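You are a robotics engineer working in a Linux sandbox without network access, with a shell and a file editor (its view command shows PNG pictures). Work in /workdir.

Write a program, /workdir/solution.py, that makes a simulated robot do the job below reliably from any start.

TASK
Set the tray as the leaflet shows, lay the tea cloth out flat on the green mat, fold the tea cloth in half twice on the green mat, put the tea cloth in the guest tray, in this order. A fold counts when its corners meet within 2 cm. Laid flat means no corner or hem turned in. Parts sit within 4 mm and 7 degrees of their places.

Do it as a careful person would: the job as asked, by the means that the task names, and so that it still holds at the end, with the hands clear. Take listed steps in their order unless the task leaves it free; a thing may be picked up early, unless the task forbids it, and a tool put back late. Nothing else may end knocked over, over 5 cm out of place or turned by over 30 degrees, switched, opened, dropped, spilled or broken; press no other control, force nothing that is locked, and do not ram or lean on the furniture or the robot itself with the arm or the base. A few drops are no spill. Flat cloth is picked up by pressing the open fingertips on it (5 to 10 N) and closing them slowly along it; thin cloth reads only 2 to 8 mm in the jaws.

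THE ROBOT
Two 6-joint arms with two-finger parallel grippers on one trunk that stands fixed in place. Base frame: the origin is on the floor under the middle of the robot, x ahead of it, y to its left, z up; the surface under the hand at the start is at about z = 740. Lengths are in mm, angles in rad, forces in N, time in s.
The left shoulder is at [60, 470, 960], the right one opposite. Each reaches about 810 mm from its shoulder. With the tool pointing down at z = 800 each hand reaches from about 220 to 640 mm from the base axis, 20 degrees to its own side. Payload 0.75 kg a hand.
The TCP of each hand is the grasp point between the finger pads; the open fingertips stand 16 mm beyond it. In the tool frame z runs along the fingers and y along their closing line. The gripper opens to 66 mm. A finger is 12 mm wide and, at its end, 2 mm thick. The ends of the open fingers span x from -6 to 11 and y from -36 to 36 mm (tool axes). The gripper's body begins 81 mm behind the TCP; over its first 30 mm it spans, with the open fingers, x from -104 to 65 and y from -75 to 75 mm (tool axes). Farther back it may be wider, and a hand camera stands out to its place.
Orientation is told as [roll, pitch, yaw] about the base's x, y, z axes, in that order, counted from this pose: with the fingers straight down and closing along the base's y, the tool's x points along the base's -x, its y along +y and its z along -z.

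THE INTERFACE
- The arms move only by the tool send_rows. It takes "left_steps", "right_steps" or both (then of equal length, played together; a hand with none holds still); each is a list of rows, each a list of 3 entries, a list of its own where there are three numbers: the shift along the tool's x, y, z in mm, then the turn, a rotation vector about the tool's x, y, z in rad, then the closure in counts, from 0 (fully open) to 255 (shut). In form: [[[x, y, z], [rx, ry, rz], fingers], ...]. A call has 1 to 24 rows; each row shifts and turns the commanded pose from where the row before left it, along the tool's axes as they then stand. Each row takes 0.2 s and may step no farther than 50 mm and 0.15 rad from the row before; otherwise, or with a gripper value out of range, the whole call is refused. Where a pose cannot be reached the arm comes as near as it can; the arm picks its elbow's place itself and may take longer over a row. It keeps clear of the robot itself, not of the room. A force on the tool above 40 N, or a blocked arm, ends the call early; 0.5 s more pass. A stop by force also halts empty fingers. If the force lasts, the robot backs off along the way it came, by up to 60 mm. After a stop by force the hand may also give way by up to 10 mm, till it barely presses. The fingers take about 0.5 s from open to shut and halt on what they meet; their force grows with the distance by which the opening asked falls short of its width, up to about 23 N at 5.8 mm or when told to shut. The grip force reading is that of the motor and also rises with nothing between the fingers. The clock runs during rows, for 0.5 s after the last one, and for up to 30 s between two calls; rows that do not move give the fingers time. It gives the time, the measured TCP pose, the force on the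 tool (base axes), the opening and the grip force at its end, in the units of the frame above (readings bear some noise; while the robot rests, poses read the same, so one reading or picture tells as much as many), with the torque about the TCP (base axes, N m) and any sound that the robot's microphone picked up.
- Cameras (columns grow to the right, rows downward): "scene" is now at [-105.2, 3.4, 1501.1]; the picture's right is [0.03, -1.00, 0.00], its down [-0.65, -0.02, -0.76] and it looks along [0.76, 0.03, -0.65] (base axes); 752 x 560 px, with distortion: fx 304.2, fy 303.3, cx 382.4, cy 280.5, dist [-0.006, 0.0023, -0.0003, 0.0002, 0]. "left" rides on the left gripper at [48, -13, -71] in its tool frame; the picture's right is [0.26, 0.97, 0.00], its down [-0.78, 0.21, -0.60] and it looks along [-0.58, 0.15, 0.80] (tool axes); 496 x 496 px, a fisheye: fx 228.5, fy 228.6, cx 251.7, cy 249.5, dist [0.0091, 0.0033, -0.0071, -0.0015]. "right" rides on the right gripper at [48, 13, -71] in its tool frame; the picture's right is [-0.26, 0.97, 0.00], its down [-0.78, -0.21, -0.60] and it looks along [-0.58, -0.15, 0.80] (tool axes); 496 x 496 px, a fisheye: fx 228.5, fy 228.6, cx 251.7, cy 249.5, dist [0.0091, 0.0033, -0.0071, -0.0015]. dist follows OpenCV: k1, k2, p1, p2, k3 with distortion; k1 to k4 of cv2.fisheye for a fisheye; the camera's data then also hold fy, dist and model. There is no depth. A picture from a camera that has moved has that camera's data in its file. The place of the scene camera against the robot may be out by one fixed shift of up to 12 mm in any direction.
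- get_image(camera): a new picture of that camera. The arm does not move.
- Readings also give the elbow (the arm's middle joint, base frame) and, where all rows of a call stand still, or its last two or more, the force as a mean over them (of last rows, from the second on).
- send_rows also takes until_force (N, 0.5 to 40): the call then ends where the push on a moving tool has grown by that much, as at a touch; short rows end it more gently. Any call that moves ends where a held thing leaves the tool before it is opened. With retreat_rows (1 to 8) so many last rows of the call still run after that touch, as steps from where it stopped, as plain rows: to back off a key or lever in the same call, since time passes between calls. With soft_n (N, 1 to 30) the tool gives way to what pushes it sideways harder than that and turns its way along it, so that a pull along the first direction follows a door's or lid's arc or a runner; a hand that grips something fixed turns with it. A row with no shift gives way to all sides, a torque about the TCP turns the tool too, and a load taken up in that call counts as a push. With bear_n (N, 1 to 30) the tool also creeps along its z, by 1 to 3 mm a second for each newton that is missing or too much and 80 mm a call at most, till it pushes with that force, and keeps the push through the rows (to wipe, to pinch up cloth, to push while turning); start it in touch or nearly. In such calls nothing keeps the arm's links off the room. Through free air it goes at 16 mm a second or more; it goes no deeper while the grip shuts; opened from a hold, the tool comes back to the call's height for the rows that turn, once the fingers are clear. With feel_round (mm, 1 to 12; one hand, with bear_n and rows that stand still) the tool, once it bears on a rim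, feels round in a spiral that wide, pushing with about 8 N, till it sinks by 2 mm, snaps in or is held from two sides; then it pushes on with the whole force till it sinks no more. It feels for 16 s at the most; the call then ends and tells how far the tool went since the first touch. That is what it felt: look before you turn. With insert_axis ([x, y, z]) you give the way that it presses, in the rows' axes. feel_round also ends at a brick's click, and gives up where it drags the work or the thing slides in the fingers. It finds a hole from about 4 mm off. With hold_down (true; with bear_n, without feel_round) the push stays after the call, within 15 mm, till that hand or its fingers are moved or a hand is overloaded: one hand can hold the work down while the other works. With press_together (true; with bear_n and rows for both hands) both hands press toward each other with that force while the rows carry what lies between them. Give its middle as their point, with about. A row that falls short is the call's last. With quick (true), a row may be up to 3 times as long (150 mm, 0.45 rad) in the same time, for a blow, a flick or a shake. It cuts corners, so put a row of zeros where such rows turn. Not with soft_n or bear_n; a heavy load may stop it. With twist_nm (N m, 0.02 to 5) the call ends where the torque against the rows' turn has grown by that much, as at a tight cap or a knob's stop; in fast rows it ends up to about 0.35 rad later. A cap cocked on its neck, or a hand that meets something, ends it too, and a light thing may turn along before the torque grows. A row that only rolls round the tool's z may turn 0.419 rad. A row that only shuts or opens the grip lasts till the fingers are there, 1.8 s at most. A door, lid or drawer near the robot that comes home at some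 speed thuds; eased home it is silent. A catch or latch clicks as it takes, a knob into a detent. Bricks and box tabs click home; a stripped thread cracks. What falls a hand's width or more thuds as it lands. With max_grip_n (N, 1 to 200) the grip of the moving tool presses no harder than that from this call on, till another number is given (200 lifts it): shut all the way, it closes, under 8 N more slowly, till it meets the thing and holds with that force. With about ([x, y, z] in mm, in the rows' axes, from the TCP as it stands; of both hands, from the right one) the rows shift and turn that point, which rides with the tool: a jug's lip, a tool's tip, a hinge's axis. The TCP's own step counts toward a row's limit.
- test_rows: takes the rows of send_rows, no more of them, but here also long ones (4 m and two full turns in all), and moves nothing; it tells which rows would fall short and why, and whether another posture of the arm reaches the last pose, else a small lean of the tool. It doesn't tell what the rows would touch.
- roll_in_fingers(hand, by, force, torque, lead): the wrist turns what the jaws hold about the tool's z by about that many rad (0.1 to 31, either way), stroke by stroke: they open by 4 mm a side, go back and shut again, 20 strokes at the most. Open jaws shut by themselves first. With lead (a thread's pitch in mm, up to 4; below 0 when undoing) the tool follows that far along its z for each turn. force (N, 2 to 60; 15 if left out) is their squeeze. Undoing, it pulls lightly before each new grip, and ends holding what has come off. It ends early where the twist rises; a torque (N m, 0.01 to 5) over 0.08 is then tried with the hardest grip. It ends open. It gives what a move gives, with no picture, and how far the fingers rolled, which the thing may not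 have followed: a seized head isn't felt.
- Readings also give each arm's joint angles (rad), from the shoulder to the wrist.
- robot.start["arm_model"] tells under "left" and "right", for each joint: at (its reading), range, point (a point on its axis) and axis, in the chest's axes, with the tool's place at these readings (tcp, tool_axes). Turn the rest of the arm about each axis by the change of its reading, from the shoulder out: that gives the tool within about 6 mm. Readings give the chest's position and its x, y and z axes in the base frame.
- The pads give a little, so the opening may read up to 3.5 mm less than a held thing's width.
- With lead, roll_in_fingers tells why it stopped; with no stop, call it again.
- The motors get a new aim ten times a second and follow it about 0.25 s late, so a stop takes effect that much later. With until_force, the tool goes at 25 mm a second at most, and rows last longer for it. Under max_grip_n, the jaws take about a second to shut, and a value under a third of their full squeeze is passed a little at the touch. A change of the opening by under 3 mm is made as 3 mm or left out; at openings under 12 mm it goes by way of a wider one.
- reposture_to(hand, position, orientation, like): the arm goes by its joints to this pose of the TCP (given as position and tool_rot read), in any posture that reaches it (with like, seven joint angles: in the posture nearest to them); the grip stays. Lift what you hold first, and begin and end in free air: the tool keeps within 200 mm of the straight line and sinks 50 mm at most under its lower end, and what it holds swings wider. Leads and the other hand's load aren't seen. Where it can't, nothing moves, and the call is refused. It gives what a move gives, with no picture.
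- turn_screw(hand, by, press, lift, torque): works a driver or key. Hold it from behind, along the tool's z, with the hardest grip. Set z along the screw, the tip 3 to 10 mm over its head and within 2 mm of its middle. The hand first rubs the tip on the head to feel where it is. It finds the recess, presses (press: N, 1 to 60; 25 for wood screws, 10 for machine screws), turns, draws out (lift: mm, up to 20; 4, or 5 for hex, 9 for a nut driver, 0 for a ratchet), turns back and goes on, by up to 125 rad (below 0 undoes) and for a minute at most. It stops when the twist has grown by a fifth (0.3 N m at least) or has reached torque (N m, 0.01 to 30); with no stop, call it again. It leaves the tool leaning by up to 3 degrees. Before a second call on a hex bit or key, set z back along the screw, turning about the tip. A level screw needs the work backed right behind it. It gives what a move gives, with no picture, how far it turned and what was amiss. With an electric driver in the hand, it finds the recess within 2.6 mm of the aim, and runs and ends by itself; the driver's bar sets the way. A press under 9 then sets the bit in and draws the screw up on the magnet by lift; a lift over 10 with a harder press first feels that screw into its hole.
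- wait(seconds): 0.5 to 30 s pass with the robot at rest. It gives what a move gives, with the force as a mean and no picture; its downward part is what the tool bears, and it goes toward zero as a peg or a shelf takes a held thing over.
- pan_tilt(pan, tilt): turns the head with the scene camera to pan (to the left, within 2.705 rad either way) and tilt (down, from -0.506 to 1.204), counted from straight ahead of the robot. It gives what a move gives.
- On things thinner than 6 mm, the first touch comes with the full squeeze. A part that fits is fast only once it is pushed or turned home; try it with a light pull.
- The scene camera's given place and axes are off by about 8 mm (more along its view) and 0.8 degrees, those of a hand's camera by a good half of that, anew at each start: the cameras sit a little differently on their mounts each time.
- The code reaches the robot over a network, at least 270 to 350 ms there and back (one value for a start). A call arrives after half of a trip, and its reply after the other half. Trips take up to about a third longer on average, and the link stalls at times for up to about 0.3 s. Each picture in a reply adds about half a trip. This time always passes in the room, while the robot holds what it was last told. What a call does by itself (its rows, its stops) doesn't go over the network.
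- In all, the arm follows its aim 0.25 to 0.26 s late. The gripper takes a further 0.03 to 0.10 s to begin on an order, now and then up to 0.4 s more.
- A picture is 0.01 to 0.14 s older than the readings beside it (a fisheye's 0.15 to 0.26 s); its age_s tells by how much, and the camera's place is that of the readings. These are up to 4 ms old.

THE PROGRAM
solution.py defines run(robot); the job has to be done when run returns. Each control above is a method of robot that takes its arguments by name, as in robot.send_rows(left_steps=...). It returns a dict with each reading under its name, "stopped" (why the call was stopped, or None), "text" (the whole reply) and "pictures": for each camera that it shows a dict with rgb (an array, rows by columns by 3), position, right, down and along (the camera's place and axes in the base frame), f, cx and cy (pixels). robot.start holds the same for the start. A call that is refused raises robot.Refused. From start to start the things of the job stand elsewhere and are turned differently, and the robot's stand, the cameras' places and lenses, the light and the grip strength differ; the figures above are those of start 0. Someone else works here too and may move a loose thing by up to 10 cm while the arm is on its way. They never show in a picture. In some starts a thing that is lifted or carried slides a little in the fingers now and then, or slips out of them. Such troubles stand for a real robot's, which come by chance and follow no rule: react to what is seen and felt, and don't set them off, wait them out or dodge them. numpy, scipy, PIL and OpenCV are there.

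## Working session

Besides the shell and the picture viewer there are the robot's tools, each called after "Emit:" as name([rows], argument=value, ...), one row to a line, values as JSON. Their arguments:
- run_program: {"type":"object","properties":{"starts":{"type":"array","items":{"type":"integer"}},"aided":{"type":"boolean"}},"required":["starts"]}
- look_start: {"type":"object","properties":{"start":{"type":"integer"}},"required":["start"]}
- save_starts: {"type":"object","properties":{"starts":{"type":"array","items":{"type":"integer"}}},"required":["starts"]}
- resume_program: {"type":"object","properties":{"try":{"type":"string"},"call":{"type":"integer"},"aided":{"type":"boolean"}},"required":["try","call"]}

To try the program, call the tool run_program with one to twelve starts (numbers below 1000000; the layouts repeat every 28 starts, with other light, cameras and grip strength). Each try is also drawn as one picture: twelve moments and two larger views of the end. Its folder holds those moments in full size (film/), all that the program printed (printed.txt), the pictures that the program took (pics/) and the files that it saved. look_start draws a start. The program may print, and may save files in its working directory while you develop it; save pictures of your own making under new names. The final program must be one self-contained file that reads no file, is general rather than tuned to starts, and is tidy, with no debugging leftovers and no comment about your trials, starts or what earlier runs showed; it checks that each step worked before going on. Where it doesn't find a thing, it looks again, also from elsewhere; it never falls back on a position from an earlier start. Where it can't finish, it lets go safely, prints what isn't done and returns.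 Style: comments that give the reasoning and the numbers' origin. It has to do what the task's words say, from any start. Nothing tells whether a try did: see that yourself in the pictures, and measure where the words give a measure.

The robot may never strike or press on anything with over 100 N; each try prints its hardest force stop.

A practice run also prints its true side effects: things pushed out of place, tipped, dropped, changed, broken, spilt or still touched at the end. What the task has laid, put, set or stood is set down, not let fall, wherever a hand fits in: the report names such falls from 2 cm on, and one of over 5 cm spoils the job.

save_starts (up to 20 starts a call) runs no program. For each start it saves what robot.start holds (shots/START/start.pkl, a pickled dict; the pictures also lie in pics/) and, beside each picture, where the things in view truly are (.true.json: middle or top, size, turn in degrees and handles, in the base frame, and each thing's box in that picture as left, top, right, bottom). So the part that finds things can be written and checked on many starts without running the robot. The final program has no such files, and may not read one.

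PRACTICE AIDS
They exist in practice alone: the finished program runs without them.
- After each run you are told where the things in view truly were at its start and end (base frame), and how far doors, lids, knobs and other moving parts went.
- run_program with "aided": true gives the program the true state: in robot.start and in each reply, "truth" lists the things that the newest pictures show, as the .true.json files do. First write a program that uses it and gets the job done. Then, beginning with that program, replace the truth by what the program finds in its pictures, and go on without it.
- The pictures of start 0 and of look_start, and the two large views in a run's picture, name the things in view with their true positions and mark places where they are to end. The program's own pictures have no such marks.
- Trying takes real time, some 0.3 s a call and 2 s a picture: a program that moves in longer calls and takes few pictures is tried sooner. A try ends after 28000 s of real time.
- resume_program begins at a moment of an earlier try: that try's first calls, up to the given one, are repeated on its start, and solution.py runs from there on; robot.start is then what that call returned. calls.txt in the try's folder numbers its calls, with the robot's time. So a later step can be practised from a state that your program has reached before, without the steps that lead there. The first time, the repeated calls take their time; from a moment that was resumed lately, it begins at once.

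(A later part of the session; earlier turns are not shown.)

```bash
cd /workdir && ls -la . src exp && wc -l src/*.py
```

```text
.:
total 156
drwxr-xr-x  9 agent agent  4096 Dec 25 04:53 .
drwxr-xr-x 22 root  root   4096 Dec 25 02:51 ..
-rw-r--r--  1 agent agent   631 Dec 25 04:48 chain.py
-rw-r--r--  1 agent agent  1007 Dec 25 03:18 colstat.py
-rw-r--r--  1 agent agent   351 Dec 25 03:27 dev.py
-rw-r--r--  1 agent agent  2319 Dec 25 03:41 devhead.py
-rw-r--r--  1 agent agent  2845 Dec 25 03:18 edges.py
-rw-r--r--  1 agent agent  2130 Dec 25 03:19 errmodel.py
drwxr-xr-x  2 agent agent  4096 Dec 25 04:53 exp
-rw-r--r--  1 agent agent  3424 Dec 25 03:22 fingerfit.py
-rw-r--r--  1 agent agent  1182 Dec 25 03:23 fric.py
-rw-r--r--  1 agent agent  1618 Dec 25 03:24 fric2.py
-rw-r--r--  1 agent agent  1700 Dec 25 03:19 kin.py
-rw-r--r--  1 agent agent  2540 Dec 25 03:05 lib0.py
-rw-r--r--  1 agent agent   851 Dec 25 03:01 lsall.py
-rw-r--r--  1 agent agent   376 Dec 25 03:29 mk.py
drwxr-xr-x  2 agent agent  4096 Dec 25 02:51 pics
-rw-r--r--  1 agent agent  2510 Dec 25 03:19 posefit.py
drwxr-xr-x 33 agent agent  4096 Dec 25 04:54 runs
drwxr-xr-x 30 agent agent  4096 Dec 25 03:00 shots
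-rw-r--r--  1 agent agent   565 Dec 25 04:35 show.py
-rw-r--r--  1 agent agent 37315 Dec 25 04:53 solution.py
drwxr-xr-x  2 agent agent  4096 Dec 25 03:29 src
drwxr-xr-x  3 agent agent  4096 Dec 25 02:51 start0
-rw-r--r--  1 agent agent   459 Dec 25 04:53 t_acc.py
-rw-r--r--  1 agent agent  1505 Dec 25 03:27 t_cal.py
-rw-r--r--  1 agent agent  4190 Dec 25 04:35 tools.py
drwxr-xr-x  2 agent agent  4096 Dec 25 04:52 v

exp:
total 76
drwxr-xr-x 2 agent agent 4096 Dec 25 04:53 .
drwxr-xr-x 9 agent agent 4096 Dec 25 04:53 ..
-rw-r--r-- 1 agent agent 2970 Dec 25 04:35 cl0.py
-rw-r--r-- 1 agent agent 1648 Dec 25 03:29 e1.py
-rw-r--r-- 1 agent agent 2192 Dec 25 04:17 e10.py
-rw-r--r-- 1 agent agent 3051 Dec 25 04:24 e11.py
-rw-r--r-- 1 agent agent 3277 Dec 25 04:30 e12.py
-rw-r--r-- 1 agent agent 4019 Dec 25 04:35 e13.py
-rw-r--r-- 1 agent agent 3687 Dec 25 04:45 e14.py
-rw-r--r-- 1 agent agent 3581 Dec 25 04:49 e15.py
-rw-r--r-- 1 agent agent 3773 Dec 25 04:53 e16.py
-rw-r--r-- 1 agent agent  876 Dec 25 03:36 e2.py
-rw-r--r-- 1 agent agent  345 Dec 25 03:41 e3.py
-rw-r--r-- 1 agent agent  817 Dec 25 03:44 e4.py
-rw-r--r-- 1 agent agent  446 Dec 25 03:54 e5.py
-rw-r--r-- 1 agent agent  258 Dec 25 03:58 e6.py
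-rw-r--r-- 1 agent agent 2049 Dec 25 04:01 e7.py
-rw-r--r-- 1 agent agent 2101 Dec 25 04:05 e8.py
-rw-r--r-- 1 agent agent 2741 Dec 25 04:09 e9.py

src:
total 48
drwxr-xr-x 2 agent agent  4096 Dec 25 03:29 .
drwxr-xr-x 9 agent agent  4096 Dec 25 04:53 ..
-rw-r--r-- 1 agent agent  4579 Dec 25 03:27 10_geometry.py
-rw-r--r-- 1 agent agent  6088 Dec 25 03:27 20_pictures.py
-rw-r--r-- 1 agent agent  8958 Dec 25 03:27 30_calibration.py
-rw-r--r-- 1 agent agent 11598 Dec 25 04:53 40_arms.py
  138 src/10_geometry.py
  145 src/20_pictures.py
  169 src/30_calibration.py
  227 src/40_arms.py
  679 total
```

```bash
cd /workdir && cat src/10_geometry.py src/20_pictures.py
```

```text
import cv2
import numpy as np
from scipy.optimize import least_squares
from scipy.spatial.transform import Rotation

HANDS = ("left", "right")
SIDE = {"left": 1.0, "right": -1.0}
UP = np.array([0.0, 0.0, 1.0])
TABLE = 740.0                       # top of the table and of the mat


class Trouble(Exception):
    """A step could not be done; the text says which."""


# ---------------------------------------------------------------- geometry

def unit(v):
    v = np.asarray(v, float)
    return v / (np.linalg.norm(v, axis=-1, keepdims=True) + 1e-12)


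def norm(v):
    return np.linalg.norm(v, axis=-1)


def at(xy, z):
    """The point(s) xy at height z."""
    xy = np.asarray(xy, float)[..., :2]
    return np.concatenate([xy, np.broadcast_to(np.asarray(z, float), xy.shape[:-1])[..., None]], -1)


def heading(angle):
    return np.stack([np.cos(angle), np.sin(angle)], -1)


def bearing(v):
    return np.arctan2(v[..., 1], v[..., 0])


def wrap(angle, period=2 * np.pi):
    return (angle + period / 2) % period - period / 2


def turn(vector):
    return cv2.Rodrigues(np.asarray(vector, float))[0]


def turn_of(matrix):
    return Rotation.from_matrix(matrix).as_rotvec()


def about_z(a):
    c, s = np.cos(a), np.sin(a)
    return np.array([[c, -s, 0], [s, c, 0], [0, 0, 1.0]])


def about_y(a):
    c, s = np.cos(a), np.sin(a)
    return np.array([[c, 0, s], [0, 1.0, 0], [-s, 0, c]])


def tool_axes(yaw, tilt=0.0, toward=None):
    """Tool axes: fingers down, the hand camera looking along yaw, then the fingers
    swung by tilt toward the bearing `toward` (yaw itself if left out)."""
    toward = yaw if toward is None else toward
    swing = turn(tilt * np.array([np.sin(toward), -np.cos(toward), 0.0]))
    return swing @ about_z(yaw) @ np.diag([-1.0, 1.0, -1.0])


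def rectangle(place, size):
    """Corners, counter-clockwise from the near right, of a rectangle at (x, y, yaw)."""
    signs = np.array([[-1, -1], [1, -1], [1, 1], [-1, 1]]) * np.asarray(size) / 2
    return place[:2] + signs @ about_z(place[2])[:2, :2].T


def local(place, points):
    """Points in the axes of a thing at (x, y, yaw)."""
    return (np.asarray(points, float)[..., :2] - place[:2]) @ about_z(place[2])[:2, :2]


def world(place, points):
    return np.asarray(points, float) @ about_z(place[2])[:2, :2].T + place[:2]


# -------------------------------------------------------------- kinematics
# Lengths are those of robot.start["arm_model"] with all joints at zero. The
# reading's third joint is fixed and left out; the left arm's roll joints count
# the other way round.

SHOULDER = {"left": np.array([60.0, 470.0, 960.0]), "right": np.array([60.0, -470.0, 960.0])}
JOINT_SIGN = {"left": np.array([-1.0, 1, 1, -1, 1, -1]), "right": np.ones(6)}
UPPER_ARM = np.array([59.6, 0.0, 300.0])
FOREARM = 300.0
HAND = 199.7
# The joints' ranges less a margin; the elbow and the wrist also stay clear of straight.
JOINT_LOW = np.array([-2.9, -1.7, 0.47, -2.9, 0.2, -2.9])
JOINT_HIGH = np.array([2.9, 1.17, 3.0, 2.9, 2.1, 2.9])


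def forward(hand, q):
    """TCP, tool axes, elbow and wrist at joint angles q."""
    upper = about_z(q[0]) @ about_y(q[1])
    fore = upper @ about_y(q[2])
    axes = fore @ about_z(q[3]) @ about_y(q[4]) @ about_z(q[5])
    elbow = SHOULDER[hand] + upper @ UPPER_ARM
    wrist = elbow + FOREARM * fore[:, 2]
    return wrist + HAND * axes[:, 2], axes, elbow, wrist


def inverse(hand, position, axes):
    """Elbow-up joint angles for a pose, or None beyond the arm's length."""
    w = position - HAND * axes[:, 2] - SHOULDER[hand]
    a, kink = norm(UPPER_ARM), np.arctan2(UPPER_ARM[0], UPPER_ARM[2])
    cosine = (w @ w - a * a - FOREARM ** 2) / (2 * a * FOREARM)
    if abs(cosine) > 1:
        return None
    bend = np.arccos(cosine)
    q0 = np.arctan2(w[1], w[0])
    q1 = (np.arctan2(norm(w[:2]), w[2]) - kink
          - np.arctan2(FOREARM * np.sin(bend), a + FOREARM * cosine))
    q2 = bend + kink
    m = (about_z(q0) @ about_y(q1 + q2)).T @ axes
    return np.array([q0, q1, q2, np.arctan2(m[1, 2], m[0, 2]),
                     np.arccos(np.clip(m[2, 2], -1, 1)), np.arctan2(m[2, 1], -m[2, 0])])


def camera_mount(hand):
    """Nominal place and axes (right, down, along) of a hand camera in its tool frame."""
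    s = SIDE[hand]
    along = unit([-0.5767, 0.1528 * s, 0.8025])
    right = np.array([0.256 * s, 0.9667, 0.0])
    right = unit(right - along * (right @ along))
    return np.array([48.0, -12.7 * s, -70.7]), np.stack([right, np.cross(along, right), along], 1)


MOUNT = {hand: camera_mount(hand) for hand in HANDS}


# ---------------------------------------------------------------- pictures

def sample(image, pixels):
    """Image values at any array of (column, row) positions; zero outside."""
    pixels = np.asarray(pixels, np.float32)
    flat = pixels.reshape(-1, 2)
    padded = np.concatenate([flat, np.zeros((-len(flat) % 500 or 500, 2), np.float32)]).reshape(-1, 500, 2)
    values = cv2.remap(image, padded[..., 0], padded[..., 1], cv2.INTER_LINEAR)
    return values.reshape(-1, *image.shape[2:])[:len(flat)].reshape(*pixels.shape[:-1], *image.shape[2:])


class View:
    """A picture with its lens. position and axes begin as the robot gives them and
    are then replaced by the calibrated ones."""

    def __init__(self, name, shot):
        self.name, self.shot = name, shot
        self.image = cv2.GaussianBlur(np.asarray(shot["rgb"], np.float32), (0, 0), 0.7)
        self.position = self.given_position = np.array(shot["position"], float)
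        axes = np.stack([shot["right"], shot["down"], shot["along"]], 1)
        self.axes = self.given_axes = turn(turn_of(axes))
        self.centre = np.array([shot["cx"], shot["cy"]])
        self.focal = np.array([shot["f"], shot.get("fy", shot["f"])])
        self.fisheye = shot.get("model") == "fisheye"
        self.k = np.array(shot.get("dist", np.zeros(5)), float)
        if name in HANDS:
            shift, mount = MOUNT[name]
            tool = self.axes @ mount.T
            self.joints = inverse(name, self.position - tool @ shift, tool)

    def _stretch(self, t):
        """Radial factor of the lens at angle (fisheye) or tangent t."""
        k, t2 = self.k, t * t
        if self.fisheye:
            return 1 + t2 * (k[0] + t2 * (k[1] + t2 * (k[2] + t2 * k[3])))
        return 1 + t2 * (k[0] + t2 * (k[1] + t2 * k[4]))

    def project(self, points):
        p = (np.asarray(points, float) - self.position) @ self.axes
        r = norm(p[..., :2]) + 1e-9
        t = np.minimum(np.arctan2(r, p[..., 2]), 1.4)
        t = t if self.fisheye else np.minimum(np.tan(t), 2.5)
        return self.centre + self.focal * p[..., :2] * (t * self._stretch(t) / r)[..., None]

    def rays(self, pixels):
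        """Unit rays through pixels, in the camera's axes."""
        p = (np.asarray(pixels, float) - self.centre) / self.focal
        r = norm(p) + 1e-9
        t = r
        for _ in range(5):
            t = r / self._stretch(t)
        t = t if self.fisheye else np.arctan(t)
        return at(p * (np.sin(t) / r)[..., None], np.cos(t))

    def on_plane(self, pixels, z):
        rays = self.rays(pixels) @ self.axes.T
        return self.position + rays * ((z - self.position[2]) / np.minimum(rays[..., 2], -1e-3))[..., None]

    def colours(self, points):
        return sample(self.image, self.project(points))


class Plan:
    """A view redrawn from straight above on the level plane z; rows run along x."""

    def __init__(self, view, centre, size, z, scale):
        self.scale = scale
        self.origin = np.asarray(centre, float)[:2] - np.asarray(size) / 2
        rows, columns = (np.broadcast_to(size, 2) / scale).astype(int)
        self.grid = self.origin + scale * np.moveaxis(np.mgrid[:rows, :columns], 0, -1)
        self.image = view.colours(at(self.grid, z))

    def blobs(self, mask, least_area):
        """Outlines (mm) of the mask's patches of at least that many mm2, largest first."""
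        found = cv2.findContours(mask.astype(np.uint8), cv2.RETR_EXTERNAL, cv2.CHAIN_APPROX_NONE)[0]
        found = [c for c in found if cv2.contourArea(c) * self.scale ** 2 >= least_area]
        found.sort(key=cv2.contourArea, reverse=True)
        return [self.origin + self.scale * c[:, 0, ::-1] for c in found]


def area(outline):
    return cv2.contourArea(np.asarray(outline, np.float32))


def opened(mask, size):
    kernel = cv2.getStructuringElement(cv2.MORPH_ELLIPSE, (size, size))
    return cv2.morphologyEx(mask.astype(np.uint8), cv2.MORPH_OPEN, kernel) > 0


def closed(mask, size):
    kernel = cv2.getStructuringElement(cv2.MORPH_ELLIPSE, (size, size))
    return cv2.morphologyEx(mask.astype(np.uint8), cv2.MORPH_CLOSE, kernel) > 0


# Surfaces are told apart by a = log(G/R) and b = log(B/G), which shadows and exposure
# leave alone. Their usual (a, b): mat (0.17, -0.40), table (-0.11, -0.30), wood (-0.40,
# -0.70), cloth (0.15, 0.30). The limits lie between these and allow for colour casts.

def chroma(image):
    logs = np.log(image + 3.0)
    return logs[..., 1] - logs[..., 0], logs[..., 2] - logs[..., 1]


def is_mat(image):
    a, b = chroma(image)
    return (a > 0.06) & (a < 0.3) & (b < -0.22) & (image[..., 1] > 30)


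def is_table(image):
    a, b = chroma(image)
    return (a < -0.02) & (a > -0.21) & (b < -0.15) & (b > -0.46) & (image[..., 0] > 70)


def is_wood(image):
    a, b = chroma(image)
    return (a < -0.24) & (b < -0.42) & (image[..., 0] > 45)


def is_finger(image):
    return image.max(-1) < 42


def is_lit(image):
    return image.max(-1) > 60


def border(image, inside, outside, gap=4):
    """Sub-pixel points where one kind of surface gives way to another, with outward normals."""
    found = cv2.findContours(opened(inside(image), 3).astype(np.uint8), cv2.RETR_LIST, cv2.CHAIN_APPROX_NONE)[0]
    found = [c[:, 0].astype(float) for c in found if len(c) > 60]
    if not found:
        return np.zeros((0, 2)), np.zeros((0, 2))
    points = np.concatenate([c[::2] for c in found])
    along = np.concatenate([(np.roll(c, -4, 0) - np.roll(c, 4, 0))[::2] for c in found])
    normals = unit(along[:, ::-1] * [-1, 1])
    steps = np.arange(-gap, gap + 1.01, 0.5)
    cuts = sample(image, points[:, None] + steps[:, None] * normals[:, None])
    clean = inside(cuts[:, :2]).all(1) & outside(cuts[:, -2:]).all(1)
    points, normals, cuts = points[clean], normals[clean], cuts[clean]
    change = cuts[:, -1] - cuts[:, 0]
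    share = np.einsum("nsk,nk->ns", cuts - cuts[:, :1], change) / (change ** 2).sum(1)[:, None]
    offsets = steps[-1] - 0.5 * (np.clip(share, 0, 1).sum(1) - 0.5)
    return points + offsets[:, None] * normals, normals
```

```bash
cd /workdir && cat src/30_calibration.py src/40_arms.py
```

```text
# ------------------------------------------------------------- calibration
# The readings are off by degrees, but in a steady way: each joint has an offset, each
# arm's foot and each camera a small shift. These are fitted at the start, together with
# the places of mat and tray, so that the edges of mat, tray and fingertips fall where
# the pictures show them. All later work is done in the frame that results.

MAT_SIZE = np.array([380.0, 400.0])
TRAY_SIZE = np.array([300.0, 206.0])
TRAY_TOP = TABLE + 16.0
# A fingertip's outline in the tool frame, with y counted outward from its pad: the
# tip's two corners, a point up its back and one up its pad. Triangulated from hand
# pictures at several openings; the finger on the camera's side comes first.
FINGERTIP = np.array([
    [[8.43, 0.48, 17.97], [-1.24, 0.02, 16.33], [13.38, 12.06, -7.6], [-12.37, 3.21, -11.6]],
    [[8.45, 0.11, 16.77], [-1.44, -0.07, 16.35], [12.49, 14.37, -7.6], [-11.76, 2.85, -11.6]]])
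TIP = np.array([3.5, 0.0, 16.5])    # the middle between the fingertips

# What is fitted, and how far (mm, rad) it is expected to lie from the given value.
ARM_SPREAD = np.r_[0.02, 0.02, 0.02, 0.05, 0.05, 0.06,     # joint offsets
                   5, 5, 4, 0.005, 0.005,                  # the foot's shift and lean
                   4, 4, 4, 0.005, 0.005, 0.005]           # the camera on its mount
SPREAD = {"left": ARM_SPREAD, "right": ARM_SPREAD, "scene": np.r_[9, 9, 9, 0.01, 0.01, 0.01],
          "mat": np.r_[40, 40, 0.1], "tray": np.r_[40, 40, 0.1]}


class Calibration:
    def __init__(self, mat, tray):
        self.guess = {name: np.zeros(len(spread)) for name, spread in SPREAD.items()}
        self.guess.update(mat=np.array(mat, float), tray=np.array(tray, float))
        self.value = {name: guess.copy() for name, guess in self.guess.items()}
        self.sightings = []

    def tool(self, hand, q):
        """True TCP and tool axes at read joint angles."""
        x = self.value[hand]
        position, axes = forward(hand, q + x[:6])[:2]
        lean = turn([x[9], x[10], 0])
        return SHOULDER[hand] + x[6:9] + lean @ (position - SHOULDER[hand]), lean @ axes

    def joints(self, hand, position, axes):
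        """The joint readings at which the tool truly has this pose; None if out of reach."""
        x = self.value[hand]
        back = turn([x[9], x[10], 0]).T
        q = inverse(hand, SHOULDER[hand] + back @ (position - SHOULDER[hand] - x[6:9]), back @ axes)
        if q is None or (q - x[:6] < JOINT_LOW).any() or (q - x[:6] > JOINT_HIGH).any():
            return None
        return q - x[:6]

    def mount(self, hand):
        x = self.value[hand]
        return MOUNT[hand][0] + x[11:14], turn(x[14:17]) @ MOUNT[hand][1]

    def place(self, view):
        """Give a view its true position and axes."""
        if view.name in HANDS:
            view.tcp, view.tool = self.tool(view.name, view.joints)
            shift, axes = self.mount(view.name)
            view.position, view.axes = view.tcp + view.tool @ shift, view.tool @ axes
        else:
            x = self.value["scene"]
            view.position, view.axes = view.given_position + x[:3], turn(x[3:]) @ view.given_axes
        return view

    def _edges(self, kind, view):
        """The model's edges as (from, to), each with its surface on the left as seen."""
        if kind == "fingers":
            lines = []
            for s in (1.0, -1.0):
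                near, far, back, pad = (FINGERTIP[int(s == SIDE[view.name])] + [0, view.opening / 2, 0]) * [1, s, 1]
                lines += [np.array(line)[::int(s)] for line in ((back, near), (near, far), (far, pad))]
            return view.tcp + np.array(lines) @ view.tool.T
        corners = rectangle(self.value[kind], MAT_SIZE if kind == "mat" else TRAY_SIZE)
        lines = at(np.stack([corners, np.roll(corners, -1, 0)], 1), TABLE)
        if kind == "mat":
            return lines[[0, 2, 3]]     # the leaflet may stand on the far edge
        facing = np.cross(lines[:, 1] - lines[:, 0], view.position - lines[:, 0])[:, 2] < 0
        lines[~facing, :, 2] = TRAY_TOP
        return lines

    def add(self, view):
        kinds = [("mat", is_mat, is_table, 4), ("tray", is_wood, is_table, 4)]
        if view.name in HANDS:
            kinds.append(("fingers", is_finger, is_lit, 3))
        for kind, inside, outside, gap in kinds:
            pixels, normals = border(view.image, inside, outside, gap)
            rays = view.rays(pixels)
            self.sightings.append((view, kind, rays, unit(view.rays(pixels + normals) - rays)))

    def _match(self, sighting, gate):
        """The border points within gate (rad) of a model edge that runs their way, and which."""
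        view, kind, rays, normals = sighting
        lines = self._edges(kind, self.place(view)) - view.position
        planes = unit(np.cross(lines[:, 0], lines[:, 1]))
        seen = rays @ view.axes.T
        across = np.cross(planes[None], seen[:, None])
        span = lines[:, 1] - lines[:, 0]
        share = -(across * lines[:, 0]).sum(-1) / ((across * span).sum(-1) + 1e-12)
        ahead = ((lines[:, 0] + share[..., None] * span) * seen[:, None]).sum(-1) > 0
        margin = 0.12 if kind == "fingers" else 0.04
        fits = ahead & (abs(share - 0.5) < 0.5 - margin) & (normals @ view.axes.T @ planes.T > 0.85)
        miss = np.where(fits, abs(seen @ planes.T), np.inf)
        good = miss.min(1) < gate
        return view, kind, rays[good], miss.argmin(1)[good]

    def _misses(self, match):
        view, kind, rays, which = match
        lines = self._edges(kind, self.place(view)) - view.position
        return (rays @ view.axes.T * unit(np.cross(lines[:, 0], lines[:, 1]))[which]).sum(1)

    def solve(self, gates=(0.2, 0.12, 0.06, 0.03, 0.015, 0.008, 0.006, 0.006)):
        """Gauss-Newton with a gate that narrows. Returns the number of points that fit,
        by camera and kind."""
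        first = dict(zip(SPREAD, np.cumsum([0] + [len(s) for s in SPREAD.values()])))
        spread = np.concatenate(list(SPREAD.values()))
        for gate in gates:
            # Other wood lies near the tray, so it is matched only once the mat has been.
            matches = [self._match(s, gate) for s in self.sightings if s[1] != "tray" or gate < 0.1]
            matches = [m for m in matches if len(m[3]) > 5]
            for _ in range(2):
                normal = np.eye(len(spread))
                slope = np.concatenate([self.value[n] - self.guess[n] for n in SPREAD]) / spread
                for match in matches:
                    miss = self._misses(match)
                    jacobian = np.zeros((len(miss), len(spread)))
                    for name in (match[0].name, match[1]):
                        for i, step in enumerate(SPREAD.get(name, ())):
                            self.value[name][i] += 1e-3 * step
                            jacobian[:, first[name] + i] = (self._misses(match) - miss) / 1e-3
                            self.value[name][i] -= 1e-3 * step
                    # Points along one edge share their errors: an edge counts as 10 points at most.
                    counts = np.bincount(match[3])[match[3]]
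                    weight = np.minimum(1, 10 / counts) / ((gate / 3) ** 2 + miss ** 2)
                    normal += jacobian.T @ (weight[:, None] * jacobian)
                    slope += jacobian.T @ (weight * miss)
                change = -np.linalg.solve(normal, slope) * spread
                for name in SPREAD:
                    self.value[name] += change[first[name]:first[name] + len(SPREAD[name])]
        fitted = {}
        for view, kind, rays, _ in matches:
            fitted[view.name, kind] = fitted.get((view.name, kind), 0) + len(rays)
        return fitted


def box_of(outline):
    """Place (x, y, yaw within 45 degrees) and size of the smallest rectangle round an outline."""
    centre, size, angle = cv2.minAreaRect(np.asarray(outline, np.float32))
    yaw = wrap(np.radians(angle), np.pi / 2)
    swapped = abs(wrap(np.radians(angle) - yaw, np.pi)) > 1
    return np.r_[centre, yaw], np.array(size[::-1] if swapped else size)


def find_mat_and_tray(scene):
    """Rough places of mat and tray in a scene picture; None for what is not there."""
    plan = Plan(scene, (500, 0), (700, 1500), TABLE, 3.0)
    mat = tray = None
    for outline in plan.blobs(opened(is_mat(plan.image), 5), 0.5 * MAT_SIZE.prod())[:1]:
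        mat, size = box_of(outline)
        mat[:2] = world(mat, (MAT_SIZE - size) / 2)     # measured from the near right corner
    least = 0.25
    for outline in plan.blobs(opened(is_wood(plan.image), 5), 0.6 * TRAY_SIZE.prod()):
        place, size = box_of(outline)
        if size[1] > size[0]:
            place[2], size = wrap(place[2] + np.pi / 2, np.pi), size[::-1]
        misfit = abs(np.log(size / TRAY_SIZE)).max()
        if misfit < least:
            tray, least = place, misfit
    return mat, tray


# ------------------------------------------------------------------ motion
# A joint comes to rest short of its aim by its friction, and the shoulder and elbow sag.
# Both were read off joint angles against commands and are added to the aim beforehand.

FRICTION = np.array([2.3, 12.5, 7.0, 2.5, 3.0, 2.5]) * 1e-3     # rad
TAKE_UP = np.array([2.0, 2.0, 5.0, 4.0, 4.0, 4.0]) * 1e-3       # travel over which it is added
FULL_OPEN = 66.0
FAST, STEADY, SLOW = 34.0, 20.0, 8.0    # mm a row
TURN_ARM = 300.0                        # a turn of 1 rad counts as so many mm of path


def sag(hand, q):
    elbow, wrist = (norm((p - SHOULDER[hand])[:2]) for p in forward(hand, q)[2:])
    return np.array([0, 2.3e-5 * (elbow + 1.4 * wrist), 2.7e-5 * (wrist - elbow), 0, 0, 0])


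def between(a, b, share):
    """The pose that share of the way from pose a to pose b."""
    return a[0] + share * (b[0] - a[0]), a[1] @ turn(share * turn_of(a[1].T @ b[1]))


class Arms:
    """Both arms in the calibrated frame. A pose is (fingertips' middle, tool axes)."""

    def __init__(self, robot):
        self.robot = robot
        self.calibration = Calibration(np.zeros(3), np.zeros(3))
        self.q, self.opening, self.force = {}, {}, {}
        self._read(robot.start)
        self.aim = {hand: self.q[hand] - sag(hand, self.q[hand]) for hand in HANDS}
        self.closure = {hand: 0 for hand in HANDS}

    def _read(self, reply):
        self.reply = reply
        for hand in HANDS:
            axes = Rotation.from_euler("xyz", reply[hand + "_tool_rot"]).as_matrix() @ tool_axes(0.0)
            q = inverse(hand, np.array(reply[hand + "_position"], float), axes)
            read = np.array(reply[hand + "_joint angles"])[[0, 1, 3, 4, 5, 6]] * JOINT_SIGN[hand]
            self.q[hand] = q if q is not None and abs(q - read).max() < 0.02 else read
            self.opening[hand] = reply[hand + "_grip_width"]
            self.force[hand] = np.array(reply.get(hand + "_mean force", reply[hand + "_contact_force"]))

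    def pose(self, hand):
        position, axes = self.calibration.tool(hand, self.q[hand])
        return position + axes @ TIP, axes

    def joints(self, hand, pose):
        return self.calibration.joints(hand, pose[0] - pose[1] @ TIP, pose[1])

    def look(self, camera):
        view = View(camera, self.robot.get_image(camera=camera)["pictures"][camera])
        view.opening = self.opening.get(camera)
        return self.calibration.place(view)

    def _send(self, aims, **options):
        """Play joint aims, one a row and hand. Returns why it stopped early, or None."""
        count = len(next(iter(aims.values())))
        size = int(np.ceil(count / np.ceil(count / 24)))
        for first in range(0, count, size):
            steps = {}
            for hand, series in aims.items():
                steps[hand + "_steps"] = rows = []
                position, axes = forward(hand, self.aim[hand])[:2]
                for aim, closure in series[first:first + size]:
                    ahead, turned = forward(hand, aim)[:2]
                    shift, twist = (ahead - position) @ axes, turn_of(axes.T @ turned)
                    rows.append([shift.round(3).tolist(), twist.round(5).tolist(), int(closure)])
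                    position, axes, self.aim[hand], self.closure[hand] = ahead, turned, aim, closure
            reply = self.robot.send_rows(**steps, **options)
            self._read(reply)
            if reply["stopped"]:
                for hand in aims:       # a stop sets the command to the measured pose
                    self.aim[hand] = self.q[hand].copy()
                return reply["stopped"]
        return None

    def _track(self, hand, poses, shares):
        """Joint angles at those shares of a chain of straight lines from the present pose."""
        chain = [self.pose(hand)] + poses
        ends = np.cumsum([0] + self._lengths(hand, poses))
        track = []
        for s in shares * ends[-1]:
            i = min(np.searchsorted(ends, s, "right"), len(poses)) - 1
            track.append(self.joints(hand, between(chain[i], chain[i + 1], (s - ends[i]) / (ends[i + 1] - ends[i]))))
        if track[-1] is None:
            raise Trouble("the %s hand can't reach %s" % (hand, poses[-1][0].round()))
        # Where the line leaves the arm's range, the joints go straight across the gap.
        track = [self.q[hand]] + track
        known = [i for i, q in enumerate(track) if q is not None]
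        return np.array([np.interp(np.arange(1, len(track)), known, [track[i][j] for i in known])
                         for j in range(6)]).T

    def _lengths(self, hand, poses):
        chain = [self.pose(hand)] + poses
        return [max(norm(b[0] - a[0]), TURN_ARM * norm(turn_of(a[1].T @ b[1])), 1e-3)
                for a, b in zip(chain, chain[1:])]

    def move(self, paths, speed=FAST, opening=None, free=True, **options):
        """Move hands through poses: paths is {hand: pose or list of poses}. The hands keep
        step. free says that they end clear of everything. Returns why it stopped, or None."""
        paths = {hand: path if isinstance(path, list) else [path] for hand, path in paths.items()}
        length = max(sum(self._lengths(hand, path)) for hand, path in paths.items())
        count = int(np.ceil(length / speed))
        while True:
            # Ease in and out, so that nothing swings and the joints end on their friction's edge.
            pace = np.ones(count)
            if length > 8:
                pace = np.r_[0.5, pace[1:], 0.55, 0.25]
            shares = np.r_[np.cumsum(pace) / pace.sum()]
            aims, leans = {}, {}
            for hand, path in paths.items():
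                closure = self.closure[hand] if opening is None else self.counts(opening)
                before = self.q[hand]
                lean = np.clip((self.aim[hand] + sag(hand, before) - before) / FRICTION, -1, 1)
                aims[hand], sure = [], np.zeros(6)
                for q in self._track(hand, path, shares):
                    lean = np.clip(lean + (q - before) / TAKE_UP, -1, 1)
                    sure = np.where((q - before) * lean >= 0, sure + abs(q - before), 0)
                    aims[hand].append((q - sag(hand, q) + lean * FRICTION, closure))
                    before = q
                leans[hand] = lean, sure > 2 * TAKE_UP
            if all(self._within_a_row(hand, aims[hand]) for hand in aims):
                break
            count += 1 + count // 4
        stopped = self._send(aims, **options)
        if free and not stopped:
            # What a joint still lacks is a steady error of the aim; later moves make up for it.
            for hand, (lean, moved) in leans.items():
                resting = self.q[hand] - sag(hand, self.q[hand]) + lean * FRICTION
                self.aim[hand] = np.where(moved, resting, self.aim[hand])
        return stopped

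    def _within_a_row(self, hand, aims):
        poses = [forward(hand, aim)[:2] for aim in [self.aim[hand]] + [a[0] for a in aims]]
        return all(norm(b[0] - a[0]) < 49 and norm(turn_of(a[1].T @ b[1])) < 0.147
                   for a, b in zip(poses, poses[1:]))

    def centre(self, targets, offset=np.zeros(3), within=0.7):
        """Bring the fingertips, or a point at that offset from them in the tool's axes, over
        {hand: (x, y)}. Only the arm's foot and the wrist turn: they have little friction."""
        def spot(hand, q):
            position, axes = self.calibration.tool(hand, q)
            return (position + axes @ (TIP + offset))[:2]

        for _ in range(4):
            aims = {}
            for hand, target in targets.items():
                here = spot(hand, self.q[hand])
                if norm(target[:2] - here) > within:
                    joints = np.eye(6)[[0, 4]]
                    levers = np.array([spot(hand, self.q[hand] + 1e-3 * j) - here for j in joints]) / 1e-3
                    change = np.linalg.solve(levers.T, target[:2] - here) @ joints
                    aims[hand] = [(self.aim[hand] + np.clip(1.1 * change, -0.03, 0.03), self.closure[hand])]
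            if not aims or self._send(aims):
                break

    @staticmethod
    def counts(opening):
        return int(round(255 * (1 - np.clip(opening / FULL_OPEN, 0, 1))))

    def grip(self, hands, openings, **options):
        """Rows that stand still and take the fingers through these openings (mm)."""
        return self._send({hand: [(self.aim[hand], self.counts(w)) for w in openings] for hand in hands}, **options)

    def reaching(self, hand, point, yaw=None, least=0.0, most=1.0):
        """A pose at point, its fingers tilted away from the shoulder just as far as the
        reach needs; None if there is none."""
        outward = bearing(point - SHOULDER[hand])
        for tilt in np.arange(least, most + 1e-6, 0.04):
            pose = np.array(point, float), tool_axes(outward if yaw is None else yaw, tilt, outward)
            q = self.joints(hand, pose)
            if q is not None and q[2] > 0.56:       # leaves the elbow room for corrections
                return pose
        return None

    def parked(self, hand):
        """Beside the table's middle, where the hand hides nothing from the scene camera."""
        return np.array([290.0, 640.0 * SIDE[hand], 985.0]), tool_axes(0.0)

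    def park(self, hands=HANDS):
        paths = {}
        for hand in hands:
            position, axes = self.pose(hand)
            # Up first: at 900 the fingertips clear all that stands on the table.
            rise = self.reaching(hand, at(position, 900.0), bearing(-axes[:, 0])) if position[2] < 880 else None
            paths[hand] = ([rise] if rise else []) + [self.parked(hand)]
        self.move(paths)


def calibrate(arms):
    """Find mat and tray, and fit the errors of arms and cameras."""
    arms.park()
    for pan, tilt in ((0.0, 0.85), (0.0, 0.7), (0.25, 0.95), (-0.25, 0.95)):
        arms.robot.pan_tilt(pan=pan, tilt=tilt)
        arms.robot.wait(seconds=0.5)
        scene = arms.look("scene")
        mat, tray = find_mat_and_tray(scene)
        if mat is not None and tray is not None:
            break
    else:
        raise Trouble("the green mat or the guest tray was not found")
    calibration = arms.calibration = Calibration(mat, tray)
    calibration.add(scene)
    # Each hand looks at the edges from places and turns that move every joint. Entries:
    # x from the mat's middle, y from it toward the hand's side, height, yaw inward, tilt.
    near_mat = [(-160, 40, 980, 0.2, 0.0), (-60, 20, 900, 0.9, 0.4), (-150, 0, 890, -0.1, 0.0)]
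    aside = [(-130, 290, 960, 0.5, 0.0), (0, 270, 900, 0.8, 0.0), (-140, 250, 900, 0.0, 0.35)]
    for first in HANDS:
        for stations in zip(near_mat, aside):
            poses = {}
            for hand in HANDS:
                x, y, z, yaw, tilt = stations[hand != first]
                point = at(mat[:2] + [x, y * SIDE[hand]], z)
                point[0] = np.clip(point[0], 280, 430)      # short of the leaflet
                poses[hand] = arms.reaching(hand, point, -yaw * SIDE[hand], tilt)
            arms.move({hand: pose for hand, pose in poses.items() if pose})
            arms.grip(HANDS, [FULL_OPEN])
            for hand in HANDS:
                calibration.add(arms.look(hand))
    fitted = calibration.solve()
    calibration.sightings = []
    for hand in HANDS:
        if fitted.get((hand, "mat"), 0) < 200 or fitted.get((hand, "fingers"), 0) < 100:
            raise Trouble("the %s hand's camera could not be calibrated" % hand)
    return fitted
```

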